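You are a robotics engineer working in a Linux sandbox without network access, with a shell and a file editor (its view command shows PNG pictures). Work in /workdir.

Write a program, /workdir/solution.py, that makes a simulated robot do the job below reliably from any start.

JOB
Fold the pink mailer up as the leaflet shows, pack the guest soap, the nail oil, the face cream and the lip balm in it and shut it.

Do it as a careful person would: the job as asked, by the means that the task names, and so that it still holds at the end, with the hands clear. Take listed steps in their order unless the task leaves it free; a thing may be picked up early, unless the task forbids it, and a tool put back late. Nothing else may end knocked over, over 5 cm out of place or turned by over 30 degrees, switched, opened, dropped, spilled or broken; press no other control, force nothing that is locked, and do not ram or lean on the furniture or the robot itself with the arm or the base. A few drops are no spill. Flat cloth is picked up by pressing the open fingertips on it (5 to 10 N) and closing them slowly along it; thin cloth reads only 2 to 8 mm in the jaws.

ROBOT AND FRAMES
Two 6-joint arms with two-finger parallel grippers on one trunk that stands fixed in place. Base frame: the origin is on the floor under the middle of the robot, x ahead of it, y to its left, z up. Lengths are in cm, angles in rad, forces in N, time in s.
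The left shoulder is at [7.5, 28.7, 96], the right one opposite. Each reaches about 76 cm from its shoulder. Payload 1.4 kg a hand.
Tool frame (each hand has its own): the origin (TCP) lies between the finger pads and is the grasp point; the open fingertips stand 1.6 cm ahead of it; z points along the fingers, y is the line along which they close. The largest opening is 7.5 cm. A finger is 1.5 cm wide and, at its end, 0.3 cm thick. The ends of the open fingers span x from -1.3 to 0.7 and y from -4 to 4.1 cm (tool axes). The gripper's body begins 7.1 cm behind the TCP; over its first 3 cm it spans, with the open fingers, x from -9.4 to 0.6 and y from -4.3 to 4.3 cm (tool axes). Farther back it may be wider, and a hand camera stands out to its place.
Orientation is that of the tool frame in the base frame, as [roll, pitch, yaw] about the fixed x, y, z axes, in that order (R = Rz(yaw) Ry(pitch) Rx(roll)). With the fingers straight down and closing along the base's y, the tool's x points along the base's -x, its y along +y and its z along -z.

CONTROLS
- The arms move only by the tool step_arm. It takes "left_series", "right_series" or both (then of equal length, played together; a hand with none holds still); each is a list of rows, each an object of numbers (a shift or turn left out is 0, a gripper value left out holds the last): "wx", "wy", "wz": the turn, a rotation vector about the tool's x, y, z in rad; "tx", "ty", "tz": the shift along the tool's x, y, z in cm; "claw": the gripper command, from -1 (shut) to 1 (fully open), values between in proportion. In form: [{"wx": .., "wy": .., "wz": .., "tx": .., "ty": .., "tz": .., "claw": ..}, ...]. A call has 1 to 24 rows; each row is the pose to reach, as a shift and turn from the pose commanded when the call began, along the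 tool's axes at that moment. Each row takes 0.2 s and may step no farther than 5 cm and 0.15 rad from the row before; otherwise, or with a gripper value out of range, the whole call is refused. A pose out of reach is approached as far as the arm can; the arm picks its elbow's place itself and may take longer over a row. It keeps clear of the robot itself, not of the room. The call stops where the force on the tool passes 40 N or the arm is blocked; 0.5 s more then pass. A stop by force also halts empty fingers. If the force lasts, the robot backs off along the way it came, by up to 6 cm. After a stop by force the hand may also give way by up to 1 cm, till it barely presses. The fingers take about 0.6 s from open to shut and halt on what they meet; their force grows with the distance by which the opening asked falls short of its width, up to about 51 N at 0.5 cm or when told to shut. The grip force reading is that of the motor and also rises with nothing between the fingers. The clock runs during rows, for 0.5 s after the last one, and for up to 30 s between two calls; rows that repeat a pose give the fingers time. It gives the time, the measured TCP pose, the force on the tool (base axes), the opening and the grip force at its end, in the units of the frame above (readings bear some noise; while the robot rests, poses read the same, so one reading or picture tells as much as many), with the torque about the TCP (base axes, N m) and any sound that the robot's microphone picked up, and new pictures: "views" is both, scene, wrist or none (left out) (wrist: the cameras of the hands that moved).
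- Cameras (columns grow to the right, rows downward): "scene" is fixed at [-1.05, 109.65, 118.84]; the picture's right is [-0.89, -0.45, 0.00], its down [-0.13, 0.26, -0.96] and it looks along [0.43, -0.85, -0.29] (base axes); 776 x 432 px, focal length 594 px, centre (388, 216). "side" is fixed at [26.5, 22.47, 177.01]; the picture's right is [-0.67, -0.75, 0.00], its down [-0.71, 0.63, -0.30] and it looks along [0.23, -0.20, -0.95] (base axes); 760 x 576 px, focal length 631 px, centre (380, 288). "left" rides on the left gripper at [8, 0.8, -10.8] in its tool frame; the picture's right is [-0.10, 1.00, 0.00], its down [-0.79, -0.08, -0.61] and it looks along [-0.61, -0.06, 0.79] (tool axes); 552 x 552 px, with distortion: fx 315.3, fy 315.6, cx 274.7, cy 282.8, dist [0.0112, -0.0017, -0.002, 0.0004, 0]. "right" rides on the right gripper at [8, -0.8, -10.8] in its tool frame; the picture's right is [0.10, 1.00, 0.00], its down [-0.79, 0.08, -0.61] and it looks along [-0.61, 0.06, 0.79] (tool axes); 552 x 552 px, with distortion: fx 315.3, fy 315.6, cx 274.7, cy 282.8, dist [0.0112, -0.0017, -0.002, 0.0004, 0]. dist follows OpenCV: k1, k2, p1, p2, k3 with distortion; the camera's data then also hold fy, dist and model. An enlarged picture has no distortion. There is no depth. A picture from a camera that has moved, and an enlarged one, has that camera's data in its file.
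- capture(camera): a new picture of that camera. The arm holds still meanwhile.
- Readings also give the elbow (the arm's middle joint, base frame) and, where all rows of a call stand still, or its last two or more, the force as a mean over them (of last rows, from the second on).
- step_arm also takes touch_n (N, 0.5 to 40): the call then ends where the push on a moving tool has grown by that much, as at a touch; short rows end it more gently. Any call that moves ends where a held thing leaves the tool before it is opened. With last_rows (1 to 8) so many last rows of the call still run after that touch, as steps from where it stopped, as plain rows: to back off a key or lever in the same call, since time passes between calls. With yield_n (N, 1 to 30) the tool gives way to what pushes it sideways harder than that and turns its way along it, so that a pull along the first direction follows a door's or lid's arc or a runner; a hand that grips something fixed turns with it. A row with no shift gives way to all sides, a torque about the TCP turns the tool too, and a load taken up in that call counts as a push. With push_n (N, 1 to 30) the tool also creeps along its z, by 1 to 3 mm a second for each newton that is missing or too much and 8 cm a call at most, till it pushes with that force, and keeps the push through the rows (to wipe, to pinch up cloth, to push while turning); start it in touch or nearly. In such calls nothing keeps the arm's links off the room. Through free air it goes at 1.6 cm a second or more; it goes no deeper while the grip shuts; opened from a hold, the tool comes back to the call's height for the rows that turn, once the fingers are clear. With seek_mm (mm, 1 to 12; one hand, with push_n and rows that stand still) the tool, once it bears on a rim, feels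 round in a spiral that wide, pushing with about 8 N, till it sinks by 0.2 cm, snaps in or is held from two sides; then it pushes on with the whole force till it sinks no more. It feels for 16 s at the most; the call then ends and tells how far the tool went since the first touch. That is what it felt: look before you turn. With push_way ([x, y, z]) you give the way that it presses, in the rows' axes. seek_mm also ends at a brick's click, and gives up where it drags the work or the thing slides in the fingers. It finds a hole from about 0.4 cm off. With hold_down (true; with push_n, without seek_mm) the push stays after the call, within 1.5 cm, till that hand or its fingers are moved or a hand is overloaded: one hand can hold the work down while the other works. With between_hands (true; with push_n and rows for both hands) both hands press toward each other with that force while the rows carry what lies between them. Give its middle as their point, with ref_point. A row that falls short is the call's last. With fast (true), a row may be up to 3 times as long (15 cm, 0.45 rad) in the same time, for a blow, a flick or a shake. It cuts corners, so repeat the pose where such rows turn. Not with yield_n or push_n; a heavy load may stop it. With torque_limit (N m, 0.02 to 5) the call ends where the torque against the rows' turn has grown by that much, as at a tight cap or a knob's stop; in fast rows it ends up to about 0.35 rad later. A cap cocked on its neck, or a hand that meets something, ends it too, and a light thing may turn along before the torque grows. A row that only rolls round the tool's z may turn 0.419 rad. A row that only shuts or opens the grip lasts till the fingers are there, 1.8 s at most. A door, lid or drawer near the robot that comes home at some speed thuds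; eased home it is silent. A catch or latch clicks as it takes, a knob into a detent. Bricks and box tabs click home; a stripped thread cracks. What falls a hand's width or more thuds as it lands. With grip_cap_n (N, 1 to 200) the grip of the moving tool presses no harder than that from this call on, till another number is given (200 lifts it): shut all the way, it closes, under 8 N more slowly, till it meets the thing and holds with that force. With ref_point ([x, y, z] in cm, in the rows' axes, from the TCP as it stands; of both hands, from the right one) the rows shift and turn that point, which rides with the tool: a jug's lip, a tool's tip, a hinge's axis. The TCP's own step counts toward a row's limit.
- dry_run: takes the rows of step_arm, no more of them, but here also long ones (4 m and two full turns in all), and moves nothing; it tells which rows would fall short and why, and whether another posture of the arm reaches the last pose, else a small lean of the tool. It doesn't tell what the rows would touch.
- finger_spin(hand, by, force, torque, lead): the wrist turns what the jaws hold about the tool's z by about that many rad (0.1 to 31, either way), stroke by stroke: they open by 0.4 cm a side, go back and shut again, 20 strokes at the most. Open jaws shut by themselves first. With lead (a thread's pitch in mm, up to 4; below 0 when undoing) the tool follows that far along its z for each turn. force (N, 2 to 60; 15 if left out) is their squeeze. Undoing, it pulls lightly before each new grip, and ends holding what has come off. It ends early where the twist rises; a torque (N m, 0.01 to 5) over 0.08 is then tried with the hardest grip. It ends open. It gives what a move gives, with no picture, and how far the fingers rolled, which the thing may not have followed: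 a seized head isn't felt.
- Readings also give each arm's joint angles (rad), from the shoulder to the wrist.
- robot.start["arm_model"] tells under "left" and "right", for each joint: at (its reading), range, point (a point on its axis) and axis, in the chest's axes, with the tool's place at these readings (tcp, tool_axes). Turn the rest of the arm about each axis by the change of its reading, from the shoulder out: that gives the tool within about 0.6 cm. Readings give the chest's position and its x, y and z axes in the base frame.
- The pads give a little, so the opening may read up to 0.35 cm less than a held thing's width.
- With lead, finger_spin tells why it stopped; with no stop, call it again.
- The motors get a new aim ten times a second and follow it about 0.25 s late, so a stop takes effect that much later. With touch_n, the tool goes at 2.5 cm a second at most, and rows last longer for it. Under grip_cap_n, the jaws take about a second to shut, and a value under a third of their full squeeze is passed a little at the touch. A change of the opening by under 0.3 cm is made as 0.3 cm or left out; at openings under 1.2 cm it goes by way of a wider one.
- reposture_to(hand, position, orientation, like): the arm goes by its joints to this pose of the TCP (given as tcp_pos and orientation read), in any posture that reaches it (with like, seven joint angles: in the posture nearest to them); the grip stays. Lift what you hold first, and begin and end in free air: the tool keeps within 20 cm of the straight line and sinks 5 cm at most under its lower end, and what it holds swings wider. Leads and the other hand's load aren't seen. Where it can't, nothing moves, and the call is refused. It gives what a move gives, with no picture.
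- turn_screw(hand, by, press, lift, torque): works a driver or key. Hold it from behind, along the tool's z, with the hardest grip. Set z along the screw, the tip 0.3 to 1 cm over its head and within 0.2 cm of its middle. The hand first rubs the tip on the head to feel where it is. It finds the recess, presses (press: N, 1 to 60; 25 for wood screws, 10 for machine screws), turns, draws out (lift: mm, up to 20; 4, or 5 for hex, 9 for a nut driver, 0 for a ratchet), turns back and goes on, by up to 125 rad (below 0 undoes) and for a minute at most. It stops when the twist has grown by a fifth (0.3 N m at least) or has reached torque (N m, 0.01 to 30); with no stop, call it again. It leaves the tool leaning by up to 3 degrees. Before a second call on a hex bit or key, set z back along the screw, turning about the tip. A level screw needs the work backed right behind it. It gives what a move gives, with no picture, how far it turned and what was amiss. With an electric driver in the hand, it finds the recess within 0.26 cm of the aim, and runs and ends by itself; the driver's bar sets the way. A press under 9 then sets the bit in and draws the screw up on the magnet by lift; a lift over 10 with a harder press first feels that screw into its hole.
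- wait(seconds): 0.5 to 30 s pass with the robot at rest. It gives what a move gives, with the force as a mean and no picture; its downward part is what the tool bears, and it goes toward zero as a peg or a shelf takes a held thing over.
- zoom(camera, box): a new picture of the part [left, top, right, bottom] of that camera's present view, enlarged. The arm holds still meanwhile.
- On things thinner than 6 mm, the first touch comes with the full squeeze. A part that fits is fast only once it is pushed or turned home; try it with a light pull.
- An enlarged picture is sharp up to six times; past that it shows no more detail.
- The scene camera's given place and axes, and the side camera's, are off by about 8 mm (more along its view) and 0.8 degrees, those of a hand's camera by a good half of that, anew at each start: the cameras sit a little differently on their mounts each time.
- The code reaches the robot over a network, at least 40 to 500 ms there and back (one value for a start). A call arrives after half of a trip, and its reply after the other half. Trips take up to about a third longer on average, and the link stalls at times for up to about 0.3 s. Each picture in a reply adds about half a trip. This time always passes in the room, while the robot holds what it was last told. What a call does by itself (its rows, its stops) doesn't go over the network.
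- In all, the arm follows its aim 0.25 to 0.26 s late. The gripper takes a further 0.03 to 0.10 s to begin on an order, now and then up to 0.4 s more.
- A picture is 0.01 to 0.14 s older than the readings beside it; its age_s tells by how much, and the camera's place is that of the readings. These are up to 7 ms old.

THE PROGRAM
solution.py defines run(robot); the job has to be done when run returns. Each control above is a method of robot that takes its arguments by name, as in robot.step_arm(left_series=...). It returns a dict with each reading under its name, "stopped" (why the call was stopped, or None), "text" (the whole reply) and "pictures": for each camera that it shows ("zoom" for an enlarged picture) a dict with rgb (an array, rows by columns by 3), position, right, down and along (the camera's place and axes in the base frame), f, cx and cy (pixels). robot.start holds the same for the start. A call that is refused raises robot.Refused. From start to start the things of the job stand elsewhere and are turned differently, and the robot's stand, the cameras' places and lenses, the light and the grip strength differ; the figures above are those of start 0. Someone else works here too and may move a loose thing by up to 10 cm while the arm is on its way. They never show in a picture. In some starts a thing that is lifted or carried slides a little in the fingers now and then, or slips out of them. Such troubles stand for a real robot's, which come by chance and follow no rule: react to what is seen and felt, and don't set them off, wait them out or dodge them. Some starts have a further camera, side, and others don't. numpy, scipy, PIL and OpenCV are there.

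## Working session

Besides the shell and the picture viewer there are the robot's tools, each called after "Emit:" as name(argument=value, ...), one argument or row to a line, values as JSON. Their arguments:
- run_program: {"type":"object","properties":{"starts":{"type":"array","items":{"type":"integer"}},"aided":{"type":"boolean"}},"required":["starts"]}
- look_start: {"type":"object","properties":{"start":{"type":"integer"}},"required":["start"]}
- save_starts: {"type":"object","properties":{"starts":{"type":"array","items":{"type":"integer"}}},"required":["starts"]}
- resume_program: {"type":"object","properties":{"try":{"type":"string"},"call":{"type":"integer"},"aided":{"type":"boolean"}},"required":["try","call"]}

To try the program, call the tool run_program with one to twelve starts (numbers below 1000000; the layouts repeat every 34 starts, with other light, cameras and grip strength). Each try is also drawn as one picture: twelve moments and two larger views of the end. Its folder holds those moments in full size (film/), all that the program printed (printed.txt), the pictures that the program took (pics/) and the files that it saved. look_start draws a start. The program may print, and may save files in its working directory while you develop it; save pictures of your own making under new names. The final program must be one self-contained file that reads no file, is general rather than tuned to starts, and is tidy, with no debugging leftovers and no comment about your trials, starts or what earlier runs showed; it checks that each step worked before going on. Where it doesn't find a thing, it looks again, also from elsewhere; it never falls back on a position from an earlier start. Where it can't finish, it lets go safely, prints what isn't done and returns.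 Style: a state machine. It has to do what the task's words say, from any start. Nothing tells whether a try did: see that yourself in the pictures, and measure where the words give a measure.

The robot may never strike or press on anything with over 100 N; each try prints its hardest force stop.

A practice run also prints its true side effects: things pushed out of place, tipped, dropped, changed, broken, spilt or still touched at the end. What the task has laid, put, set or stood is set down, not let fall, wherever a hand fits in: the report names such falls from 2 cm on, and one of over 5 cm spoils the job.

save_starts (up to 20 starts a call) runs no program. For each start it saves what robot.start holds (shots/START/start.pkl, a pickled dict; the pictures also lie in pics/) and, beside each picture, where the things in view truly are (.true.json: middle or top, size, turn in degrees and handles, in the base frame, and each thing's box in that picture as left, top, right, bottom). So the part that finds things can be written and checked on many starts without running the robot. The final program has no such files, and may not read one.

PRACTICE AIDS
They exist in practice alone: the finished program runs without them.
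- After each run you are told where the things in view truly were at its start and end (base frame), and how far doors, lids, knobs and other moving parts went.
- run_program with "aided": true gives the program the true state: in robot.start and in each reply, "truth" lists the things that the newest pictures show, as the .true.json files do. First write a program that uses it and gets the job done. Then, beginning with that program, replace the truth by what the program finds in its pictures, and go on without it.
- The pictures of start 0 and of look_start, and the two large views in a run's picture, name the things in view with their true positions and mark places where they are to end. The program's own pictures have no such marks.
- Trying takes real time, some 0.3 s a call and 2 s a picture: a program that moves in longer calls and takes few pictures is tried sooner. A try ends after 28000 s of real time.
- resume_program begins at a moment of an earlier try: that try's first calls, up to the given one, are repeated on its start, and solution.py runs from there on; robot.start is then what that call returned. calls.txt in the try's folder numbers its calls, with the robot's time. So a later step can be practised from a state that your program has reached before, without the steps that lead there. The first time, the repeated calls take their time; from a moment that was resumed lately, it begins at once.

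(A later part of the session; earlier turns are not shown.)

```bash
cd /workdir && free -m; nproc; cat src/c_vision.py
```

```text
               total        used        free      shared  buff/cache   available
Mem:            3984         315        3734          13         119        3669
Swap:              0           0           0
2


# ---------------------------------------------------------------- seeing

def disc(radius):
    return cv2.getStructuringElement(cv2.MORPH_ELLIPSE, (2 * radius + 1, 2 * radius + 1))


def grown(mask, radius):
    return cv2.dilate(mask.astype(np.uint8), disc(radius)) > 0


def opened(mask, radius):
    return cv2.morphologyEx(mask.astype(np.uint8), cv2.MORPH_OPEN, disc(radius)) > 0


def sample(image, pixels, outside=0.0):
    """Reads an image between its pixels."""
    if pixels.size == 0:
        return np.zeros(pixels.shape[:-1] + image.shape[2:], np.float32)
    chart = pixels.reshape(len(pixels), -1, 2).astype(np.float32)
    read = cv2.remap(np.asarray(image, np.float32), chart, None, cv2.INTER_LINEAR, borderValue=[outside] * 3)
    return read.reshape(pixels.shape[:-1] + image.shape[2:])


def tints(rgb):
    """Red against green, blue against green, and brightness."""
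    smooth = cv2.GaussianBlur(rgb.astype(np.float32), (0, 0), 1.0) + 2
    return np.log(smooth[..., 0] / smooth[..., 1]), np.log(smooth[..., 2] / smooth[..., 1]), smooth.mean(2)


class WhiteBalance:
    """Takes a camera's colour cast from the grey table, which fills most of its pictures."""

    def __init__(self):
        self.counts = np.zeros((30, 50))

    def correct(self, rgb):
        red, blue, light = tints(rgb)
        lit = (light > 90) & (light < 235)
        self.counts += np.histogram2d(red[lit], blue[lit], self.counts.shape, [[-0.17, 0.13], [-0.25, 0.25]])[0]
        i, j = np.unravel_index(cv2.GaussianBlur(self.counts, (0, 0), 1.5).argmax(), self.counts.shape)
        return rgb * np.exp([0.165 - 0.01 * i, 0, 0.245 - 0.01 * j]).astype(np.float32)


class View:
    """A hand camera's picture, without distortion and colour cast, and the camera's true pose."""

    def __init__(self, picture, balance, hand, q, way, pose, robot_balls):
        self.hand, self.q, self.way, self.pose = hand, q, way, pose
        self.focal = picture['f']
        self.centre = np.array([picture['cx'], picture['cy']]) - 0.5
        lens = np.array([[self.focal, 0, self.centre[0]], [0, picture.get('fy', self.focal), self.centre[1]], [0, 0, 1]])
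        plain = lens.copy()
        plain[1, 1] = self.focal
        rgb = cv2.undistort(np.ascontiguousarray(picture['rgb']), lens, np.array(picture.get('dist', np.zeros(5))), None, plain)
        self.rgb = balance.correct(rgb)
        self.smooth = cv2.GaussianBlur(self.rgb, (0, 0), 0.7)
        red, blue, light = tints(self.rgb)
        robot = np.zeros(light.shape, np.uint8)
        for pixel, depth, radius in zip(*self.project(robot_balls[:, :3]), robot_balls[:, 3]):
            if depth > 3:
                cv2.circle(robot, tuple(int(c) for c in pixel), int(self.focal * radius / depth), 1, -1)
        self.pink = (red > 0.12) & (blue > -0.1) & (blue < 0.75 * red) & (light > np.where(robot, 65, 30))
        self.wood = (red > 0.06) & (blue < -0.17) & (light > 60)
        self.hidden = grown((opened((light < 80) & ~self.pink, 4) | (rgb.max(2) == 0) | (robot > 0)) & ~self.pink, 3)
        self.evidence = np.where(self.pink, 1.0, self.hidden - 1.0)[::2, ::2]

    def project(self, points):
        local = (points - self.pose[:3, 3]) @ self.pose[:3, :3]
        return local[..., :2] / np.maximum(local[..., 2:], 0.01) * self.focal + self.centre, local[..., 2]

    def on_level(self, pixels, height):
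        """Where the rays through these pixels meet a level plane."""
        rays = np.c_[(pixels - self.centre) / self.focal, np.ones(len(pixels))] @ self.pose[:3, :3].T
        return self.pose[:3, 3] + rays * (height - self.pose[2, 3]) / np.minimum(rays[:, 2:], -1e-3)

    def from_above(self, image, outside=0.0):
        """The image laid on the table's grid."""
        return sample(image, self.project(GRID)[0], outside)


GRID = np.stack(np.meshgrid(np.arange(0.0, 105), np.arange(-70.0, 85), [TABLE], indexing='ij'), -1)[:, :, 0]


def find_flat_blank(views):
    """The place of the flat blank that fits the pink in the views best, and the share of it that is seen."""
    pink = sum(view.from_above(view.pink) for view in views)
    seen = sum(1 - view.from_above(view.hidden, 1.0) for view in views)
    evidence = np.pad((2 * pink - seen) / np.maximum(seen, 1), 29).astype(np.float32)
    patch = np.stack(np.meshgrid(np.arange(-29.0, 30), np.arange(-29.0, 30), [0.0], indexing='ij'), -1)[:, :, 0]
    best = (-1.0, None)
    for yaw in np.arange(-180, 180, 3) * DEG:
        shape = (panel_at(patch @ turn(EZ, yaw)[:3, :3]) != 255).astype(np.float32)
        score = cv2.matchTemplate(evidence, shape, cv2.TM_CCORR) / shape.sum()
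        cell = np.unravel_index(score.argmax(), score.shape)
        if score[cell] > best[0]:
            best = (score[cell], np.array([*GRID[cell][:2], yaw]))
    return best[1], best[0]


def card_hits(frames, eye, points):
    """For each panel, at which fraction of the way from the eye to each point the ray meets it; inf if not."""
    back = inv(frames)
    start, end = apply(back, eye[None]), apply(back, points)
    fraction = start[..., 2] / (start[..., 2] - end[..., 2] + 1e-9)
    meets = panel_at(start + fraction[..., None] * (end - start)) == np.arange(len(frames))[:, None]
    return np.where(meets & (fraction > 0), fraction, np.inf)


class Edges:
    """The points of the mailer's edges that a view should show."""

    def __init__(self, mailer, view):
        self.frames = mailer.frames()
        eye = view.pose[:3, 3]
        frames = self.frames[RIM_PANEL]
        point = apply(frames, RIM_POINT[:, None])[:, 0]
        outward, normal = np.einsum('nij,nj->ni', frames[:, :3, :3], RIM_OUT), frames[:, :3, 2]
        across = unit(np.cross(point - eye, np.cross(normal, outward)))
        across *= np.sign((across * outward).sum(1))[:, None]
        normal = normal * np.sign(((eye - point) * normal).sum(1))[:, None]
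        point = point + CARD / 2 * np.where(RIM_CUT[:, None], normal, across)
        pixel, depth = view.project(point)
        cut = RIM_CUT & (-CARD * (across * normal).sum(1) * view.focal > 1.5 * depth)
        shown = (depth > 3) & (sample(view.hidden, pixel, 1.0) < 0.01)
        point, across, pixel, depth, panel, cut = (a[shown] for a in (point, across, pixel, depth, RIM_PANEL, cut))
        reach = np.linalg.norm(point - eye, axis=1)
        inside = card_hits(self.frames, eye, point - 0.12 * across)
        inside[panel, np.arange(len(panel))] = np.inf
        beside = card_hits(self.frames, eye, point + across * (4.5 * depth / view.focal)[:, None])
        outline, behind = np.isinf(beside.min(0)), self.frames[beside.argmin(0)]
        stands_out = (np.abs(((point - behind[:, :3, 3]) * behind[:, :3, 2]).sum(1)) > 0.6) & (beside.min(0) > 1)
        shown = ((inside.min(0) - 1) * reach > -0.3) & (outline | stands_out)
        self.point, self.across, self.pixel, self.panel, self.outline, self.cut = (
            a[shown] for a in (point, across, pixel, panel, outline, cut))
        step = (view.project(self.point + 0.01 * self.across)[0] - self.pixel) / 0.01
        self.scale, self.normal = np.linalg.norm(step, axis=1), unit(step)

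    def profiles(self, image, offsets, outside=0.0):
        return sample(image, self.pixel[:, None] + offsets[:, None] * self.normal[:, None], outside)

    def contrast(self, change):
        """The card's pink ends at its outline and at its grey cut faces; elsewhere only the brightness changes."""
        return np.where((self.outline | self.cut)[:, None], change @ [0.9, -1.5, 0.6], np.abs(change.mean(2)))

    def support(self, view, slack):
        """How clearly each edge shows within so many pixels of its place, from 0 to 1."""
        colours = self.profiles(view.smooth, np.arange(-slack - 1.0, slack + 2))
        clear = colours.mean((1, 2)) * np.where(self.outline | self.cut, 0.07, 0.12) + 3
        return np.clip(1.5 * self.contrast(colours[:, :-2] - colours[:, 2:]).max(1) / clear - 0.5, 0, 1)

    def search(self, view, reach):
        """How many pixels outward each edge truly lies, and which of them were found."""
        rows = np.arange(len(self.pixel))
        if reach > 4:
            offsets = np.arange(-reach - 4.0, reach + 5)
            pink = self.profiles(view.pink, offsets)
            bare = 1 - pink - 3 * self.profiles(view.hidden, offsets, 1.0)
            n = len(offsets)
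            step = sum(pink[:, 4 - k:n - 4 - k] + bare[:, 4 + k:n - 4 + k] for k in range(1, 5)) / 8
            best = (step - 0.15 * np.abs(offsets[4:-4]) / reach).argmax(1)
            return offsets[4:-4][best], self.outline & (step[rows, best] > 0.8)
        offsets = np.arange(-reach - 2, reach + 2.01, 0.25)
        colours = ndimage.gaussian_filter1d(self.profiles(view.rgb, offsets), 2.5, axis=1)
        step = self.contrast(colours[:, :-8] - colours[:, 8:])
        weight = np.maximum(step - 0.7 * step.max(1, keepdims=True), 1e-9)
        found = (weight * offsets[4:-4]).sum(1) / weight.sum(1)
        return found, (step.max(1) > 8) & (np.abs(found) < reach)

    def slopes(self, mailer, view):
        """How the edges move in the picture with the mailer's place, its creases and the camera's pose."""
        pull = self.across * self.scale[:, None]
        moment = np.cross(self.point, pull)
        axes = np.einsum('nij,nj->ni', self.frames[:, :3, :3], CREASE_AXIS)
        pivots = apply(self.frames, CREASE_AT[:, None])[:, 0]
        by_crease = (moment @ axes.T - pull @ np.cross(axes, pivots).T) * (1.0 * MOVES_WITH[self.panel] - MOVES_WITH[NAMES.index(mailer.lying)])
        by_place = np.c_[pull[:, :2], np.cross(self.point - mailer.pose[:3, 3], pull)[:, 2]]
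        by_camera = -np.c_[pull @ view.pose[:3, :3], np.cross(self.point - view.pose[:3, 3], pull) @ view.pose[:3, :3]]
        return np.c_[by_place, by_crease], by_camera


def locate_camera(mailer, view):
    """The camera's pose in the frame of a mailer of known shape and its information matrix, or None."""
    for reach in (40, 30, 20, 14, 8, 5, 3, 3, 3):
        edges = Edges(mailer, view)
        miss, found = edges.search(view, reach)
        if found.sum() < 50:
            return None
        miss, slopes = miss[found], edges.slopes(mailer, view)[1][found]
        noise = reach / 3 if reach > 4 else 0.5
        damping = np.diag([1, 1, 1, 100, 100, 100]) * (1 if reach > 10 else 0.01)
        change = np.zeros(6)
        for _ in range(4):
            weighted = slopes.T / (noise**2 + (miss - slopes @ change)**2)
            information = weighted @ slopes
            change = np.linalg.solve(information + damping, weighted @ miss)
        view.pose = view.pose @ nudge(change)
    if (np.abs(miss - slopes @ change) < 0.8).sum() < 0.7 * len(found):
        return None
    return inv(mailer.pose) @ view.pose, information


def refine(mailer, views, spread, reaches=(12, 8, 5, 3, 3, 2)):
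    """Fits place and creases, whose errors have about this spread, to the edges in the views."""
    spread = np.r_[spread, np.tile([0.05] * 3 + [0.12 * DEG] * 3, len(views))]
    total, count = np.zeros(len(spread)), 3 + len(NAMES)
    for reach in reaches:
        misses, rows = [], []
        for k, view in enumerate(views):
            edges = Edges(mailer, view)
            miss, found = edges.search(view, reach)
            slopes = np.zeros((len(miss), len(spread)))
            slopes[:, :count], slopes[:, count + 6 * k:count + 6 * k + 6] = edges.slopes(mailer, view)
            misses.append(miss[found])
            rows.append(slopes[found])
        miss, slopes, change = np.concatenate(misses), np.concatenate(rows), np.zeros(len(spread))
        for noise in np.array([3, 2, 1, 1]) * (reach / 3 if reach > 4 else 0.5):
            weighted = slopes.T / (noise**2 + (miss - slopes @ change)**2) / 4
            information = weighted @ slopes + np.diag(spread**-2.0)
            change = np.linalg.solve(information, weighted @ miss - total / spread**2)
        total[:count] += change[:count]
        mailer = Mailer(mailer.place + change[:3], mailer.angles + change[3:count], mailer.lying)
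    return mailer, np.sqrt(np.diag(inv(information)))[:count]


def overlap(mailer, view):
    """The area of pink within the mailer's silhouette, less the area that is seen not to be pink."""
    silhouette = np.zeros(view.evidence.shape, np.uint8)
    for frame, outline in zip(mailer.frames(), OUTLINES):
        pixels = np.clip(view.project(apply(frame, outline))[0], -5000, 5000)
        cv2.fillPoly(silhouette, [np.round(4 * pixels).astype(np.int32)], 1, shift=3)
    return view.evidence[silhouette > 0].sum() * (2 * 35 / view.focal)**2


def agreement(mailer, views, slack=1):
    """How well the mailer's silhouette and edges, give or take so many pixels, match the views."""
    total = 0.0
    for view in views:
        edges = Edges(mailer, view)
        total += (edges.support(view, slack) - 0.45).sum() + overlap(mailer, view)
    return total


def variants(mailer, name):
    """The mailer with one crease at other angles; a side flap also curls, and the lid also keeps its slope."""
    if 'outer' in name:
        curls = ((0, 0), (12, 10), (28, 22), (35, 45), (38, 70), (55, 63), (62, 110), (75, 104), (93, 86))
        names = [name.replace('outer', part) for part in FLAP]
        changes = [dict(zip(names, (angle, *curl))) for angle in range(0, 91, 6) for curl in curls if angle >= sum(curl) / 2 - 30]
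    else:
        changes = [{name: angle} for angle in range(0, 93 if name == 'lid' else 113, 4)]
    return [mailer.changed(change, lying=mailer.lying) for change in changes]


def relocated(mailer, views):
    """The mailer at the nearby place where it matches the views best."""
    places = mailer.place + np.mgrid[-13.5:14:1.5, -13.5:14:1.5, -0.6:0.61:0.12].reshape(3, -1).T
    points = apply(on_table(places) @ inv(mailer.pose), mailer.points()[::11])
    cover = sum(sample(view.evidence, view.project(points)[0] / 2).mean(1) for view in views)
    spread = np.r_[2, 2, 8 * DEG, [2 * DEG] * len(NAMES)]
    options = [refine(Mailer(place, mailer.angles, mailer.lying), views, spread, (14, 8, 5, 3))[0]
               for place in [mailer.place, *places[np.argsort(-cover)[[0, 2, 6]]]]]
    return Mailer(max(options, key=lambda option: agreement(option, views, 2)).place, mailer.angles, mailer.lying)


def fit_shape(mailer, views, loose, fixed):
    """Fits the mailer to the views. Loose creases may be at any angle; others, unless fixed, change on good evidence."""
    spread = np.r_[1, 1, 4 * DEG, [(0.01 if name in fixed else 6 if name in loose else 2.5) * DEG for name in NAMES]]

    def settled(shape):
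        shape = refine(shape, views, spread, (8, 5, 3, 3, 2))[0]
        return agreement(shape, views), shape

    score, mailer = settled(mailer.changed(fixed, lying=mailer.lying))
    for name in [name for name in [*loose, *NAMES[1:]] if name not in fixed and name.split()[-1] not in FLAP[1:]]:
        options = variants(mailer, name)
        option = options[np.argmax([agreement(option, views, 2) for option in options])]
        if np.abs(option.angles - mailer.angles).max() > 3 * DEG:
            merit, option = settled(option)
            if merit > score + (2 if name in loose else 10):
                score, mailer = merit, option
    return mailer


def shown_share(mailer, views, slack=2):
    """The share of the mailer's edges that the views show where they should be."""
    support = np.concatenate([Edges(mailer, view).support(view, slack) for view in views])
    return support.sum() / max(len(support), 40 * len(views))


class Calibration:
    """Fits the errors of both arms to views of the flat blank, which may lie elsewhere from view to view."""

    def __init__(self, models):
        self.models = models
        self.views, self.poses, self.weights, self.spots = [], [], [], []
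        self.places = []

    def add(self, view, moved=False):
        """Takes in a view; tells whether it showed the blank well enough."""
        place, share = find_flat_blank([view])
        located = locate_camera(Mailer(place), view) if share > 0.3 else None
        if located is None:
            view.pose = self.models[view.hand].camera(view.q, view.way)
            return False
        scatter = 9 * inv(located[1]) + np.diag([0.03] * 3 + [0.1 * DEG] * 3)**2
        self.views.append(view)
        self.poses.append(located[0])
        self.weights.append(inv(np.linalg.cholesky(scatter)))
        self.spots.append(self.spots[-1] + moved if self.spots else 0)
        best = self._fit(np.array(self.spots))
        if best[0] > 60 + 12 * len(self.views):
            order = np.arange(len(self.spots))
            splits = [self._fit(self.spots + (order >= k)) for k in order[1:] if self.spots[k] == self.spots[k - 1]]
            best = min([best] + [fit for fit in splits if fit[0] < 0.6 * best[0]], key=lambda fit: fit[0])
        self.misfit, self.spots, self.places, errors = best
        for model, found in zip(self.models.values(), errors):
            model.errors = found
        for seen in self.views:
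            seen.pose = self.models[seen.hand].camera(seen.q, seen.way)
        return True

    def count(self, hand):
        return sum(view.hand == hand for view in self.views)

    def _fit(self, spots):
        poses, weights = np.array(self.poses), np.array(self.weights)
        q, way = np.array([v.q for v in self.views]), np.array([v.way for v in self.views])
        own = [np.array([v.hand == hand for v in self.views]) for hand in self.models]

        def unpack(x):
            return ArmModel.USUAL + ArmModel.SPREAD * x[:72].reshape(2, 36), x[72:].reshape(-1, 3)

        def cameras(errors):
            result = np.zeros_like(poses)
            for model, rows, guess in zip(self.models.values(), own, errors):
                result[rows] = model.camera(q[rows], way[rows], guess)
            return result

        def misses(x):
            errors, places = unpack(x)
            six = as_six(inv(on_table(places)[spots] @ poses) @ cameras(errors))
            return np.r_[np.einsum('nij,nj->ni', weights, six).ravel(), x[:72]]

        blanks = cameras([ArmModel.USUAL] * 2) @ inv(poses)
        firsts = blanks[np.searchsorted(spots, np.arange(spots[-1] + 1))]
        x = np.r_[np.zeros(72), np.c_[firsts[:, :2, 3], np.arctan2(firsts[:, 1, 0], firsts[:, 0, 0])].ravel()]
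        for _ in range(3):
            miss = misses(x)
            slopes = np.array([misses(x + step) - miss for step in 1e-5 * np.eye(len(x))]).T / 1e-5
            x = x - np.linalg.lstsq(slopes, miss, rcond=None)[0]
        errors, places = unpack(x)
        return (misses(x)**2).sum(), [int(spot) for spot in spots], places, errors
```

```bash
cd /workdir && cat src/b_box.py; cat dev/off.py
```

```text
# ---------------------------------------------------------------- the mailer

CARD = 0.3
HALF_DEPTH, HALF_WIDTH = 5.68, 9.33
WALLS, FLAP = ('front', 'back'), ('outer', 'top', 'inner')
YIELD = np.array([0.8, 1.1, 0])  # N cm at which each cm of a crease along u or v gives way


def _arc(u, v, radius, first, last, count):
    return [(u + radius * np.cos(a), v + radius * np.sin(a)) for a in np.linspace(first, last, count) * DEG]


def _both_halves(half):
    return half + [(u, -v) for u, v in half[::-1] if abs(v) > 1e-6]


def _make_panels():
    """For each panel of the flat blank: its parent, a point and the axis of its crease, and its outline."""
    panels = {
        'base': (None, (0, 0), (1, 0), _both_halves([(-5.68, 9.33), (5.68, 9.33)])),
        'front': ('base', (-5.68, 0), (0, 1),
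                  _both_halves([(-5.68, 9.0), (-11.43, 9.0)] + _arc(-11.43, 0, 1.05, 90, 0, 4))),
        'back': ('base', (5.68, 0), (0, -1), _both_halves([(5.68, 9.0), (11.4, 9.0)])),
        'lid': ('back', (11.4, 0), (0, -1), _both_halves([(11.4, 8.2), (22.3, 8.2)])),
        'tuck': ('lid', (22.3, 0), (0, -1), _both_halves([(22.3, 7.73)] + _arc(25.25, 5.53, 2.2, 90, 0, 5)))}
    ear = [(6.0, 9.0), (6.0, 13.75), (6.4, 14.22), (9.65, 14.22), (11.05, 11.7), (11.25, 9.0)]
    wing = [(11.65, 8.2), (12.1, 9.65), (13.0, 10.85), (14.4, 12.0), (16.25, 13.07), (19.93, 13.07), (21.65, 8.2)]
    for side, s in SIDE.items():
        for name, parent, crease, outline in (
                ('front ear', 'front', 9.0, [(-u, v) for u, v in ear]),
                ('back ear', 'back', 9.0, ear),
                ('outer', 'base', 9.33, [(-5.78, 9.33), (5.78, 9.33), (5.78, 15.15), (-5.78, 15.15)]),
                ('top', f'{side} outer', 15.15, [(-5.38, 15.15), (5.38, 15.15), (5.35, 15.85), (-5.35, 15.85)]),
                ('inner', f'{side} top', 15.85, [(-5.35, 15.85), (5.35, 15.85), (5.05, 21.37), (4.0, 21.37), (3.8, 21.7),
                                                (2.1, 21.7), (1.9, 21.37), (-1.9, 21.37), (-2.1, 21.7), (-3.8, 21.7),
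                                                (-4.0, 21.37), (-5.05, 21.37)]),
                ('wing', 'lid', 8.2, wing)):
            panels[f'{side} {name}'] = (parent, (0, s * crease), (s, 0), [(u, s * v) for u, v in outline])
    return panels


PANELS = _make_panels()
NAMES = list(PANELS)
LATCHED = {name: {'top': 93, 'inner': 86}.get(name.split()[-1], 89.7) for name in NAMES if name.split()[-1] in (*WALLS, *FLAP, 'ear')}
PARENT = [NAMES.index(p[0]) if p[0] else -1 for p in PANELS.values()]
CREASE_AT = np.array([(*p[1], 0.0) for p in PANELS.values()])
CREASE_AXIS = np.array([(*p[2], 0.0) for p in PANELS.values()])
OUTLINES = [np.array([(u, v, 0.0) for u, v in p[3]]) for p in PANELS.values()]
CREASE_MOMENT = {name: np.ptp(outline[np.abs((outline - at) @ np.cross(axis, EZ)) < 0.01] @ (axis * YIELD))
                 for name, outline, at, axis in list(zip(NAMES, OUTLINES, CREASE_AT, CREASE_AXIS))[1:]}
HULLS = [ConvexHull(outline[:, :2]).equations for outline in OUTLINES]


def _ancestry():
    """[i, j] tells whether panel i moves with the crease of panel j."""
    moves = np.eye(len(NAMES), dtype=bool)
    for i in range(1, len(NAMES)):
        moves[i] |= moves[PARENT[i]]
    return moves


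def _panel_chart():
    chart = np.full((1000, 1000), 255, np.uint8)
    for i, outline in enumerate(OUTLINES):
        cv2.fillPoly(chart, [np.round((outline[:, :2] + [15, 25]) * 320).astype(np.int32)], i, shift=4)
    return chart


MOVES_WITH = _ancestry()
PANEL_CHART = _panel_chart()


def panel_at(points):
    """The number of the panel at these points of the flat blank; 255 off it."""
    cell = np.clip(np.nan_to_num((points[..., :2] + [15, 25]) * 20 + 0.5), 0, 999).astype(int)
    return PANEL_CHART[cell[..., 1], cell[..., 0]]


def _rim_samples(spacing=0.5):
    """Points along all outlines: their panel, place, outward direction, and whether they lie on a cut edge."""
    rows = []
    for i, outline in enumerate(OUTLINES):
        ends = np.roll(outline, -1, 0)
        winding = np.sign(np.cross(outline, ends)[:, 2].sum())
        for a, b in zip(outline, ends):
            count = int(np.linalg.norm(b - a) / spacing)
            outward = winding * np.cross(unit(b - a), EZ)
            rows += [(i, a + (b - a) * (k + 0.5) / count, outward) for k in range(count)]
    panel, point, outward = map(np.array, zip(*rows))
    return panel, point, outward, panel_at(point + 0.12 * outward) == 255


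def _face_samples():
    points = np.array([(u, v, 0.0) for u in np.arange(-11.3, 28) for v in np.arange(-21.0, 22)])
    panel = panel_at(points)
    return np.r_[panel[panel != 255], RIM_PANEL[RIM_CUT]], np.r_[points[panel != 255], RIM_POINT[RIM_CUT]]


RIM_PANEL, RIM_POINT, RIM_OUT, RIM_CUT = _rim_samples()
FACE_PANEL, FACE_POINT = _face_samples()


class Mailer:
    """The mailer's place (x, y, yaw), its creases' angles (in degrees when indexed) and the panel that it lies on."""

    def __init__(self, place, angles=None, lying='base'):
        self.place = np.array(place, float)
        self.lying = lying
        self.angles = np.zeros(len(NAMES)) if angles is None else np.array(angles, float)

    def __getitem__(self, name):
        return self.angles[NAMES.index(name)] / DEG

    def rolled(self, side):
        return self[f'{side} outer'] > 78 and sum(self[f'{side} {part}'] for part in FLAP) > 235

    def curled(self, side):
        """Whether a side flap has been rolled in before; it is then taken by its outer wall."""
        return self[f'{side} top'] + self[f'{side} inner'] > 60

    def changed(self, angles=(), place=None, lying='base'):
        other = Mailer(self.place if place is None else place, self.angles, lying)
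        for name, angle in dict(angles).items():
            other.angles[NAMES.index(name)] = angle * DEG
        return other

    @property
    def pose(self):
        return on_table(self.place)

    def frames(self):
        """For each panel, the pose that takes it from the flat blank to where it is."""
        folds = np.tile(np.eye(4), (len(NAMES), 1, 1))
        folds[:, :3, :3] = Rotation.from_rotvec(CREASE_AXIS * self.angles[:, None]).as_matrix()
        folds[:, :3, 3] = CREASE_AT - np.einsum('nij,nj->ni', folds[:, :3, :3], CREASE_AT)
        for i in range(1, len(NAMES)):
            folds[i] = folds[PARENT[i]] @ folds[i]
        return self.pose @ shift(z=CARD / 2) @ inv(folds[NAMES.index(self.lying)]) @ folds

    def frame(self, name):
        """One panel's pose in the mailer's own frame."""
        return inv(self.pose) @ self.frames()[NAMES.index(name)]

    def points(self):
        """Points all over the card."""
        return apply(self.frames()[FACE_PANEL], FACE_POINT[:, None])[:, 0]

    def distance(self, points, panels=NAMES):
        """How far points are from the card."""
        flat = np.ascontiguousarray(points.reshape(-1, 3).T, np.float32)
        nearest = np.full(flat.shape[1], np.inf, np.float32)
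        for name, back, hull in zip(NAMES, inv(self.frames()), HULLS):
            if name in panels:
                planes = np.r_[back[2:3], hull @ back[[0, 1, 3]]].astype(np.float32)
                beyond = planes[:, :3] @ flat + planes[:, 3:]
                nearest = np.minimum(nearest, beyond[0]**2 + np.maximum(beyond[1:].max(0), 0)**2)
        return np.sqrt(nearest).reshape(points.shape[:-1]) - CARD / 2

    def by_crease(self, name, along, radius, angle=None, behind=0.0):
        """A point of the mailer's frame on a panel folded to an angle, or so far behind its outer face."""
        i = NAMES.index(name)
        shape = self if angle is None else self.changed({name: angle})
        flat = CREASE_AT[i] + np.multiply.outer(along, np.abs(CREASE_AXIS[i])) + radius * np.cross(EZ, CREASE_AXIS[i])
        return apply(inv(self.pose) @ shape.frames()[i], np.atleast_2d(flat - (behind + CARD / 2) * EZ))
import glob,sys,time
for f in sorted(glob.glob('/workdir/src/[a-j]_*.py'))+['/workdir/dev/dbg.py']: exec(compile(open(f).read(),f,'exec'))
def load_view(f,bal=None):
    d=pickle.load(open(f,'rb')); p=dict(d['pic']); p['rgb']=cv2.imdecode(p['rgb'],-1); b=WhiteBalance(); b.counts=d['counts'].copy()
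    o=d['other']; own=d['own'] if 'own' in d else apply(d['pose']@inv(MODELS[d['hand']].camera(d['q'])),arm_balls(MODELS[d['hand']],d['q'],d['jaws']))
    v=View(p,b,d['hand'],d['q'],d['way'],d['pose'],np.r_[np.c_[own,BALL_RADII+.35][BEHIND_TIP<10],np.c_[o,BALL_RADII[:len(o)]+.5]]); v.d=d; v.name=f.split('/')[-1][4:-4]; return v
def load_views(run,pat='*'): return [load_view(f) for f in sorted(glob.glob(f'/workdir/runs/{run}/view{pat}.pkl'))]
def models(n=0):
    st=pickle.load(open(f'/workdir/shots/{n}/start.pkl','rb')); return {h:Arm(h,st).model for h in SIDE}
def sheet(ims,cols,name='sheet'):
    ims=[np.clip(i,0,255).astype(np.uint8) for i in ims]; ims+= [0*ims[0]]*(-len(ims)%cols)
    cv2.imwrite(f'/workdir/pics/{name}.png',np.vstack([np.hstack(ims[i:i+cols]) for i in range(0,len(ims),cols)])[...,::-1])
def overlay(v,m,k=1):
    im=cv2.resize(np.clip(v.rgb,0,255).astype(np.uint8),None,fx=k,fy=k); e=Edges(m,v)
    for p,o in zip(e.pixel,e.outline): cv2.circle(im,tuple(np.round(((p+.5)*k-.5)*8).astype(int).tolist()),6,(0,255,0) if o else (0,0,255),-1,cv2.LINE_AA,3)
    return im
MODELS=models()
log.echo=True
def load_looks(pat):
    """[(name, truth-seeded mailer, [view files])]"""
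    out=[]
    for r in sorted(glob.glob(f'/workdir/runs/{pat}')):
        last=None
        for f in sorted(glob.glob(r+'/true*.pkl')):
            d=pickle.load(open(f,'rb')); g=glob.glob(f.replace('true','view')[:-4]+'?.pkl')
            if not g: continue
            if last is None or (d['place']!=last).any() or int(f[-7:-4])>n+5: out.append((r[14:]+':'+f[-7:-4],Mailer(d['place'],d['angles']),[]))
            out[-1][2].append(g[0]); last=d['place']; n=int(f[-7:-4])
    return out
def shape_text(m): return brief({k:m[k] for k in NAMES})
```

```bash
cd /workdir && cat src/h_bench.py; cat dev/x.py
```

```text
# ---------------------------------------------------------------- working on the mailer

PARKED = {'left': np.array([-0.7, -0.25, 1.7, 1.3, np.pi / 2, 0]), 'right': np.array([-0.2, -0.25, 1.7, 1.3, np.pi / 2, 0])}


class Bench:
    """Carries out strokes on the mailer and keeps track of it."""

    def __init__(self, rig, mailer):
        self.rig = rig
        self.mailer = self.seen = mailer
        self.loose, self.fixed = [], {}
        self.holder, self.held, self.leaving = None, None, None

    def shapes(self, hand):
        """What a hand has to keep clear of: the mailer as it should be now and, unless that cannot be, as it was last seen."""
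        possible = (self.seen.distance(self.rig.arms[hand].balls()) - BALL_RADII).min() > 1
        return [self.mailer, self.seen] if possible and self.holder is None else [self.mailer]

    def turn_to_mailer(self, hand, distance, earlier):
        """Brings a hand's camera to see the mailer, and above all its loose panels, from another side than earlier ones."""
        frames, panels = self.mailer.frames(), RIM_PANEL[::5]
        points = apply(frames[panels], RIM_POINT[::5, None])[:, 0]
        weights = np.where(np.isin(np.array(NAMES)[panels], self.loose), 3.0, 1.0)
        middle = np.average(points, 0, weights)

        def rate(cameras):
            eyes = cameras[:, :3, 3]
            shown = self.rig.in_sight(cameras, points) & [card_hits(frames, eye, points).min(0) > 0.98 for eye in eyes]
            alike = np.max([unit(eyes - middle) @ unit(eye - middle) for eye in [*earlier, middle]], 0)
            return shown @ weights / weights.sum() - np.abs(unit(eyes - middle)[:, 2] - 0.83) - 1.5 * np.maximum(alike - 0.75, 0)

        self.rig.face(hand, middle, distance, self.shapes(hand), rate)
        arm = self.rig.arms[hand]
        return arm.model.camera(arm.q)[:3, 3]

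    def look(self):
        """Finds the mailer's place and shape with both hands' cameras."""
        self.let_go()
        eyes = []
        for distance, enough in ((31, 0.72), (38, 0.65), (46, 0.6), (33, 0.55)):
            for hand in sorted(SIDE, key=lambda hand: self.rig.arms[hand].pose[2, 3]):
                eyes.append(self.turn_to_mailer(hand, distance, eyes))
            views = [self.rig.view(hand) for hand in SIDE]
            guesses = [self.mailer, self.seen]
            if self.seen['front'] < 20:
                guesses += [self.seen.changed({'back': back}, lying=lying) for back in (10, 22, 35) for lying in ('base', 'back')]
            guesses = [relocated(guess, views) for guess in guesses]
            guess = max(guesses, key=lambda shape: agreement(shape, views, 2))
            found = fit_shape(guess, views, self.loose, self.fixed)
            if shown_share(found, views) > enough:
                hidden = [f'{side} {part}' for side in SIDE if found.rolled(side) for part in FLAP[1:]]
                self.mailer = self.seen = found.changed({name: LATCHED[name] for name in hidden}, lying=found.lying)
                self.loose = []
                return
        raise Trouble('the mailer is not to be seen')

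    def confirm(self, hand):
        """Checks with a hand that has come near that the mailer still lies where it was seen."""
        views = [self.rig.view(hand)]
        found = relocated(self.mailer, views)
        moved = np.linalg.norm((found.place - self.mailer.place) * [1, 1, 8])
        if moved > 1.5 and agreement(found, views, 4) > agreement(self.mailer, views, 4) + 30:
            self.mailer = found
            raise Trouble('the mailer has been moved')

    def rows(self, hand, poses, openings, forces):
        q = self.rig.arms[hand].model.joints(poses)
        q = q + yielding(hand, q, forces)
        return np.c_[q, np.broadcast_to(openings, len(q))]

    def follow(self, hand, poses, openings, forces=np.zeros((1, 3))):
        """Moves a hand along poses at which it pushes with these forces; a hand that holds the card braces against them."""
        paths = {hand: self.rows(hand, poses, openings, forces)}
        if self.holder == OTHER[hand] and np.abs(forces).max() > 0:
            pose, opening, force = (part[-1:] for part in self.held)
            paths[self.holder] = self.rows(self.holder, pose, opening, force - 0.7 * sliding(forces))
        self.rig.play(paths)

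    def park(self, hand):
        if self.holder == hand:
            self.let_go()
        if np.abs(self.rig.arms[hand].aim - PARKED[hand]).max() > 0.01:
            self.rig.travel(hand, PARKED[hand], things=self.shapes(hand))

    def approach(self, hand, poses, openings, park=True):
        """Brings a hand to the first of these poses, with the other hand out of the way of them all."""
        arm, other = self.rig.arms[hand], self.rig.arms[OTHER[hand]]
        q = arm.model.joints(poses)
        if park and self.holder is None and gap_between(arm_balls(arm.model, q, openings), other.balls()).min() < 6:
            self.park(other.hand)
        self.rig.travel(hand, q[0], np.ravel(openings)[0], self.shapes(hand))

    def reach(self, stroke, hand, way):
        self.approach(hand, self.mailer.pose @ np.array([key.pose[way] for key in stroke.keys]),
                      np.array([key.opening[way] for key in stroke.keys]))

    def placed(self, legs):
        """The poses, openings and forces of legs of a stroke, in the robot's frame."""
        poses, openings, forces = map(np.concatenate, zip(*legs))
        return self.mailer.pose @ poses, openings, forces @ self.mailer.pose[:3, :3].T

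    def let_go(self):
        hand, self.holder = self.holder, None
        if hand is not None:
            self.follow(hand, *self.leaving)

    def back_off(self):
        """Takes the hands out of the mailer, along their fingers, from wherever a move has ended."""
        for hand, arm in self.rig.arms.items():
            if hand != self.holder and min((shape.distance(arm.balls()) - BALL_RADII).min() for shape in (self.mailer, self.seen)) < 1.5:
                opening = min(arm.jaws + 2, WIDE) if arm.jaws < 1.5 else arm.jaws
                rows = self.rows(hand, arm.pose @ shift(z=-np.r_[0, 0, 0, 0:8]), opening, 0 * EZ)
                gaps = body_gap(arm_balls(arm.model, rows[:, :6], opening))
                rows = rows[np.logical_and.accumulate((joint_room(rows[:, :6]) > 0) & (gaps >= min(gaps[0], 0.5)))]
                if len(rows):
                    with contextlib.suppress(Trouble):
                        self.rig.play({hand: rows})
        with contextlib.suppress(Trouble):
            self.let_go()

    def make(self, stroke, plan):
        if plan.hold is not None:
            self.work(plan.hold[0], OTHER[plan.hand], plan.hold[1])
        self.work(stroke, plan.hand, plan.way)
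        for sequel in stroke.sequels:
            hand, posture = OTHER[plan.hand], self.rig.arms[plan.hand].balls()
            scores, ways = Planner(self.rig, sequel).beside(hand, self.mailer.place, posture[None])
            if np.isfinite(scores[0]):
                self.work(sequel, hand, ways[0])

    def work(self, stroke, hand, way):
        self.reach(stroke, hand, way)
        if self.holder is None:
            self.confirm(hand)
        self.play(stroke, hand, way)

    def play(self, stroke, hand, way):
        """Goes through a stroke's keys, up to its pause; at steered ones, the hand is led on by as much as it lags."""
        legs, lead, last_lead = [], np.zeros(3), np.zeros(3)
        last = stroke.pause or len(stroke.keys) - 1
        swings = np.ptp([key.shape.angles for key in stroke.keys], axis=0)
        self.loose += [name for name, swing in zip(NAMES, swings) if swing > 0 and name not in self.loose]
        for k, key in enumerate(stroke.keys[1:last + 1], 1):
            legs.append(stroke.leg(way, k))
            held = stroke.keys[min(k + 1, last)].held
            if k == last or held != key.held or key.dwell or key.steered:
                poses, openings, forces = self.placed(legs)
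                lead = lead * key.steered
                leads = np.linspace(last_lead, lead, len(legs[0][0]) + 1)[np.minimum(np.arange(len(poses)) + 1, len(legs[0][0]))]
                self.follow(hand, shift(*leads.T) @ poses, openings, forces)
                self.mailer, legs, last_lead = key.shape.changed(place=self.mailer.place, lying=key.shape.lying), [], lead
            if key.pinched and self.rig.arms[hand].jaws < 0.1:
                raise Trouble(f'the {hand} hand has missed the card')
            if key.dwell or key.steered:
                lag = self.lag(hand, poses[-1], forces[-1])
                lead = capped(lead + 0.7 * lag * key.steered, 2.0)
                if key.dwell > 3 and lag @ unit(forces[-1]) > 0.2:
                    last_lead = lead = last_lead + min(lag @ unit(forces[-1]), 1.2) * unit(forces[-1])
                    self.follow(hand, shift(*lead) @ poses[-1:], openings[-1:], forces[-1:])
                if key.dwell >= 1:
                    self.rig.wait(key.dwell - 0.5)
            if held != key.held:
                self.park(OTHER[hand])
        if stroke.pause:
            if self.holder is not None:
                self.park(self.holder)
            self.holder, self.held = hand, (shift(*last_lead) @ poses, openings, forces)
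            self.leaving = self.placed([stroke.leg(way, k) for k in range(last + 1, len(stroke.keys))])

    def lag(self, hand, pose, force):
        """How far a hand is short of a pose; it must have met the card about there."""
        lag = tip_of(pose) - tip_of(self.rig.arms[hand].loaded_pose(force))
        if np.linalg.norm(lag) > 2.5 or lag @ unit(force) < -1.6:
            raise Trouble(f'the {hand} hand has lost the card')
        return lag

    def slide_paths(self, goal):
        """Series of places over which the mailer gets to a goal without meeting anything."""
        room, start = self.rig.room, self.mailer.place
        allowed = room.conflicts(self.mailer, start)
        for attempt in range(200):
            stops = start + np.r_[0, np.sort(self.rig.random.random(2)), 1][:, None] * (goal - start)
            stops[1:3] += self.rig.random.normal([-5, 3, 0], [4, 6, 0.1], (2, 3)) * min(attempt / 30, 1)
            size = np.linalg.norm(np.diff(stops, axis=0) * [1, 1, 20], axis=1)
            path = subdivided(stops, np.ceil(size / 1.5))
            if (room.conflicts(self.mailer, path) <= (allowed + 2) * (np.arange(len(path)) < 3)).all():
                yield path

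    def slides(self, goals):
        """Paths to the goals, best first, and then paths that go only part of the way."""
        for share, goal in itertools.product((1.0, 0.55, 0.3), goals[:6]):
            for path in itertools.islice(self.slide_paths(goal), 3):
                yield np.r_[[self.mailer.place], path[:int(np.ceil(share * len(path)))]]

    def carry(self, goals):
        """Takes the mailer by its front wall toward one of the goals."""
        stroke = taking_front(self.mailer, self.rig.random).leave()
        planner = Planner(self.rig, stroke)
        for path in self.slides(goals if len(planner.ways) else []):
            places, clear, grips = shift(z=0.3) @ on_table(path), planner.poses[:, :1], planner.poses[:, 2:3]
            poses = np.concatenate([places[0] @ clear, places[::3] @ grips, places[-1] @ clear], 1)
            choices = []
            for hand, arm in self.rig.arms.items():
                q = arm.model.joints(poses)
                balls = arm_balls(arm.model, q, 3.5)
                card = self.mailer.distance(apply(self.mailer.pose @ inv(places[::3]), balls[:, 1:-1])) - BALL_RADII
                gaps = np.minimum(planner.room_gaps(balls).min(1), card[..., BEHIND_TIP >= 20].min((1, 2)))
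                scores = worth([ease(q).min(1) / 0.2, gaps / 1.5, 1.5 - np.abs(np.diff(q, axis=1)).max((1, 2))]) + planner.merits
                choices.append((scores.max(), hand, scores.argmax()))
            score, hand, row = max(choices)
            if np.isfinite(score):
                way, leaving, stroke.keys = planner.ways[row], stroke.keys[2:], stroke.keys[:3]
                self.park(OTHER[hand])
                self.approach(hand, poses[row], 3.5)
                self.confirm(hand)
                self.play(stroke, hand, way)
                self.follow(hand, places @ grips[row], 0.0)
                self.mailer, stroke.keys = self.mailer.changed(place=path[-1]), leaving
                self.play(stroke, hand, way)
                return True
        return False

    def _draggers(self, hand, path, count=300):
        """Ways for shut fingertips to ride on flat card or the box's sides along a path: their scores, points, poses and balls."""
        rig, model = self.rig, self.rig.arms[hand].model
        points = rig.random.permutation(FACE_POINT[cdist(FACE_POINT, RIM_POINT[RIM_CUT]).min(1) > 2])[:count] + CARD * EZ
        if self.fixed:
            points = spot(rig.random.uniform(-4, 4, count), rig.random.choice([-9, 9], count), 6.1)
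        points = points[self.mailer.distance(apply(self.mailer.pose, points)) < 0.3]
        tips = np.swapaxes(apply(on_table(path), points), 0, 1)
        bearing = np.arctan2(tips[..., 1] - 30 * SIDE[hand], tips[..., 0] - 6) / DEG
        pitch = rig.random.uniform(-25, 5, (len(points), 1)) - np.clip(np.hypot(tips[..., 1] - 30 * SIDE[hand], tips[..., 0] - 6).max(1, keepdims=True) - 44, 0, 8)
        poses = hand_pose(tips.reshape(-1, 3), bearing.ravel(), 0, np.broadcast_to(pitch, bearing.shape).ravel()).reshape(*bearing.shape, 4, 4)
        q = model.joints(poses)
        balls = arm_balls(model, q, 0.0)
        card = self.mailer.distance(apply(self.mailer.pose @ inv(on_table(path)), balls)) - BALL_RADII
        room = np.minimum(np.where(BEHIND_TIP < 6, 9, np.minimum(card, rig.room.gaps(balls))).min(-1), body_gap(balls)).min(1)
        scores = worth([ease(q, 0.7).min(1) / 0.2, room / 1.5, (rig.room.depth[grid_cells(tips)].min(1) - 1.5) / 2])
        return [part[np.isfinite(scores)][:60] for part in (scores, points, poses, balls)]

    def drag(self, goals):
        """Both hands press lightly on the mailer and slide it toward one of the goals."""
        for path in self.slides(goals):
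            left, right = (self._draggers(hand, path) for hand in SIDE)
            scores = left[0][:, None] + right[0] + worth([(cdist(left[1], right[1]) - 12) / 12])
            for i, j in np.transpose(np.unravel_index(np.argsort(-scores, None), scores.shape))[:300]:
                if np.isfinite(scores[i, j]) and all(gap_between(a, b) > 3 for a, b in zip(left[3][i], right[3][j])):
                    self._slide({'left': left[2][i], 'right': right[2][j]})
                    self.mailer = self.mailer.changed(place=path[-1])
                    return True
        return False

    def _slide(self, tracks):
        paths = {}
        self.park('right')
        for hand, track in tracks.items():
            self.approach(hand, shift(z=3) @ track[:1], 0.0, park=False)
            pull = 3.3 * unit(np.gradient(track[:, :3, 3], axis=0)) - 5 * EZ
            landing = shift(z=[2, 1.2, 0.6, 0.2, 0, 0, 0])
            pressing = np.outer([0, 0, 0, 0, 0, 2.5, 5], -EZ)
            q = self.rig.arms[hand].model.joints(np.r_[landing @ track[0], track, landing[::-1] @ track[-1], [shift(z=3.5) @ track[-1]]])
            paths[hand] = np.c_[q + yielding(hand, q, np.r_[pressing, pull, pressing[::-1], [0 * EZ]]), np.zeros(len(q))]
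        self.confirm('left')
        self.rig.play(paths)

    def prepare(self, stroke, least):
        """A plan for a stroke; or None, after moving the mailer to where the hands can work better."""
        planner = Planner(self.rig, stroke)
        plan = planner.plan(self.mailer.place)
        if plan is None or plan.score < least:
            goals = [other.place for other in planner.other_places() if plan is None or other.score > plan.score + 0.4]
            if goals and (self.mailer['front'] > 45 and self.carry(goals) or self.drag(goals)):
                self.look()
                return None
        return plan

    def perform(self, design, *details):
        """Makes a stroke and looks at what has come of it."""
        for least in (-0.9, -1.2, -1.6, -np.inf, -np.inf):
            stroke = design(self.mailer, self.rig.random, *details)
            plan = self.prepare(stroke, least - 0.3 * len(stroke.sequels))
            if plan is not None:
                self.make(stroke, plan)
                return self.look()
        raise Trouble('the hands cannot get at the mailer')

import traceback, time, base64, zlib, io
WATCH=0; STOP=None
def fixed_truth(rig,at,size=60):
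    r=rig.robot; return sum((zoom(r,c,at,size).get('truth') or [] for c in ['scene']),[])
def tip_force(a):
    M=np.array([yielding(a.hand,a.q,e) for e in np.eye(3)]).T; w=1/np.array([.3,.6,.5,.4,.4,.4])
    return np.linalg.lstsq(np.r_[M*w[:,None],.0005*np.eye(3)],np.r_[(a.aim-a.q)*w,0,0,0],rcond=None)[0]
_OWN=('Job','Rig','Arm','ArmModel','WhiteBalance','Room','Bench','Packer','Good','Mailer')
def _flat(o,memo):
    if type(o).__name__ in _OWN:
        if id(o) in memo: return ('@ref',id(o))
        memo[id(o)]=1; return ('@obj',id(o),type(o).__name__,{k:_flat(v.astype(np.float16) if k in('depth','heights') else v,memo) for k,v in o.__dict__.items() if k not in('robot','reply','near','random')})
    if type(o) is dict: return {k:_flat(v,memo) for k,v in o.items()}
    if type(o) is list: return [_flat(v,memo) for v in o]
    return o
def _unflat(o,memo):
    if type(o) is tuple and len(o) and isinstance(o[0],str) and o[0]=='@ref': return memo[o[1]]
    if type(o) is tuple and len(o) and isinstance(o[0],str) and o[0]=='@obj':
        c=globals()[o[2]]; x=memo[o[1]]=c.__new__(c); x.__dict__.update(_unflat(o[3],memo)); return x
    if type(o) is dict: return {k:_unflat(v,memo) for k,v in o.items()}
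    if type(o) is list: return [_unflat(v,memo) for v in o]
    return o
def checkpoint(job):
    r=job.rig.robot
    if not Spy.twin: open(f'ck{r.n:03d}.txt','w').write(base64.b85encode(zlib.compress(pickle.dumps(dict(job=_flat(job,{}),n=r.n,state=DEV['state'],off=DEV['off'])))).decode())
def restore(robot,txts):
    ds=[pickle.loads(zlib.decompress(base64.b85decode(t))) for t in txts[:1 if Spy.twin else 99]]; js=[_unflat(d['job'],{}) for d in ds]
    d,job=min(zip(ds,js),key=lambda e:sum(np.abs(a.q-np.delete(robot.start[h+'_joint angles'],2)).sum() for h,a in e[1].rig.arms.items()))
    rig=job.rig; rig.robot=Spy(robot); rig.robot.n=d['n']; rig.random=np.random.default_rng(1); rig.reply=robot.start; rig.room.depth=rig.room.depth.astype(float); rig.room.set_heights(rig.room.heights.astype(float))
    for a in rig.arms.values(): a.read(robot.start)
    DEV.update(job=job,state=d['state'],off=d['off']); return job
DEV=dict(job=None,state='survey',off=np.eye(4),truths=[],p0=None)
def wrap_method(cls,name):
    def deco(f):
        old=getattr(cls,name); g=lambda s,*a,**k: f(old,s,*a,**k); g.__name__=name; setattr(cls,name,g)
    return deco
def own_place(T):
    p=true_place(T)
    if p is None: return None
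    P=DEV['off']@on_table(p); return np.array([*P[:2,3],np.arctan2(P[1,0],P[0,0])])
def dplace(a,b): return None if b is None else np.r_[a[:2]-b[:2],wrap(a[2]-b[2])]
@wrap_method(Rig,'view')
def _(old,s,*a):
    v=old(s,*a); DEV['truths'].append(s.robot.truth or []); DEV['views']=DEV.get('views',[])[-1:]+[v]; return v
@wrap_method(Bench,'look')
def _(old,b):
    exp,seen,loose=b.mailer,b.seen,list(b.loose); DEV['truths']=[]; t=time.process_time(); r=b.rig.robot
    try: old(b)
    finally:
        T=sum(DEV['truths'][-2:],[]); A=true_angles(T); m=b.mailer
        if not Spy.twin: pickle.dump(dict(exp=exp.__dict__,seen=seen.__dict__,found=m.__dict__,loose=loose,fixed=b.fixed,A=A,p=own_place(T)),open(f'look{r.n:03d}.pkl','wb'))
        log(f'  LOOK {r.n} {r.t:.0f}s n{len(DEV["truths"])} sh{shown_share(m,DEV["views"]):.2f} cpu{time.process_time()-t:.0f}',pp(m.place),m.lying[:4]*(m.lying!='base'),brief({k:m[k] for k in NAMES if k not in b.fixed}),'\n       err',pp(dplace(m.place,own_place(T))),brief({k:m[k]-A[k] for k in A}))
    checkpoint(DEV['job'])
@wrap_method(Bench,'confirm')
def _(old,b,hand):
    m=b.mailer
    try: old(b,hand)
    finally:
        v=DEV['views'][-1:]; f=relocated(m,v); log(f'     confirm {b.rig.robot.n} {hand[0]}',pp(dplace(f.place,m.place)),f'agree {agreement(m,v,4):.0f}>{agreement(f,v,4):.0f} sh{shown_share(f,v):.2f}','true',pp(dplace(m.place,own_place(DEV['truths'][-1]))))
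@wrap_method(Bench,'make')
def _(old,b,st,p): log(plan_text(st,p),'call',b.rig.robot.n); old(b,st,p)
@wrap_method(Bench,'perform')
def _(old,b,design,*a): log('--',design.__name__,*a); old(b,design,*a)
for _n in ('carry','drag'):
    @wrap_method(Bench,_n)
    def _(old,b,goals):
        log('   ',old.__name__,'to',pp(goals[0]),'call',b.rig.robot.n); r=old(b,goals); log('       ->',r and pp(b.mailer.place)); return r
@wrap_method(Bench,'follow')
def _(old,b,hand,poses,openings,forces=np.zeros((1,3))):
    old(b,hand,poses,openings,forces); r=b.rig.robot; a=b.rig.arms[hand]; tip=tip_of(poses[-1]); R=b.mailer.pose[:3,:3]; extra=''
    if WATCH and DEV['state'] in WATCH: T=zoom(r,'scene',(tip+b.mailer.pose[:3,3]+[0,0,4])/2 if DEV['state']!='pack_goods' else tip,44).get('truth'); extra=pp(own_place(T))+' '+brief({k:v for k,v in true_angles(T).items() if k not in b.fixed})
    log('      .',r.n,hand[0],'err',np.round((tip_of(a.pose)-tip)@R,1),'F',np.round(tip_force(a)@R,1),'jaw',round(a.jaws,2),extra)
def good_text(g,T):
    t=[t for t in T if t['name']==g.name]
    if g.pose is None: return f'{g.name} ?'
    s=f'{g.name} {np.round(g.pose[:3,3],1)} yaw {np.arctan2(g.pose[1,0],g.pose[0,0])/DEG:.0f}'
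    return s+(f" | true {np.round((DEV['off']@[*t[-1]['centre'],1])[:3],1)} yaw {t[-1]['yaw']} tilt {t[-1]['tilt']}" if t else '')
@wrap_method(Good,'find')
def _(old,g,*a):
    p,m=old(g,*a); DEV.setdefault('finds',[]).append(f'{g.name.split()[1]} {m:.2f}'); return p,m
@wrap_method(Packer,'locate')
def _(old,p,g):
    DEV['truths']=[]; DEV['finds']=[]
    try: old(p,g)
    finally: log('  LOCATE',p.rig.robot.n,good_text(g,sum(DEV['truths'],[])),DEV['finds'][:30])
@wrap_method(Packer,'take')
def _(old,p,g,hand,grip,w):
    DEV['truths']=[]; DEV['finds']=[]
    try: old(p,g,hand,grip,w)
    finally: log('  TAKE',p.rig.robot.n,hand,pose_text(g.pose@grip),good_text(g,sum(DEV['truths'],[])),DEV['finds'],'jaws',p.rig.arms[hand].jaws,'F',p.rig.reply[hand+'_finger_force'])
@wrap_method(Packer,'relay')
def _(old,p,g,grips): log('  RELAY'); old(p,g,grips)
@wrap_method(Packer,'pack')
def _(old,p,g):
    log('-- pack',g.name); old(p,g); checkpoint(DEV['job'])
    if g.packed: log('  PACKED',p.rig.robot.n,good_text(g,[]))
@wrap_method(Survey,'carry_out')
def _(old,s):
    m=old(s); p=[true_place(T) for T in DEV['truths']]; p=[x for x in p if x is not None]
    if p: DEV['off']=m.pose@inv(on_table(p[-1]))
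    log('SURVEY',s.rig.robot.n,'true',p and pp(p[0]),p and pp(p[-1]),'est',pp(m.place),'misfit',round(s.calibration.misfit),'views',len(s.calibration.views),'/',len(s.views),'spots',s.calibration.spots[-1],'edge',round(-s.rig.room.depth[0,70],1),'board',s.rig.room.board); return m
class Stop(Exception): pass
for _n in 'survey break_creases raise_front raise_back fold_ears bend_sides roll_sides pack_goods fold_tuck fold_wings shut_lid clear_hands'.split():
    @wrap_method(Job,_n)
    def _(old,job):
        if old.__name__=='survey' and job.bench is not None: return getattr(job,DEV['state'])
        if old.__name__==STOP: raise Stop
        DEV['state']=old.__name__
        try: r=old(job)
        except (Trouble,job.rig.robot.Refused) as t: log('TROUBLE',job.rig.robot.n,t); raise
        if old.__name__=='survey': DEV['state']='break_creases'; checkpoint(job)
        return r
def before(job): pass
def main(robot):
    job=DEV['job']=restore(robot,CK) if 'CK' in globals() else Job(Spy(robot)); before(job)
    try: job.run()
    except Stop: print('stopped at',STOP)
    log('END',job.rig.robot.n,job.rig.robot.t,'clicks',job.rig.clicks,'cpu',round(time.process_time()),{h:np.round(np.median(a.lags,0)/DEG,2) for h,a in job.rig.arms.items()})
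def run(robot):
    try: main(robot)
    except Exception: log(traceback.format_exc()); print(traceback.format_exc()[-300:])
```

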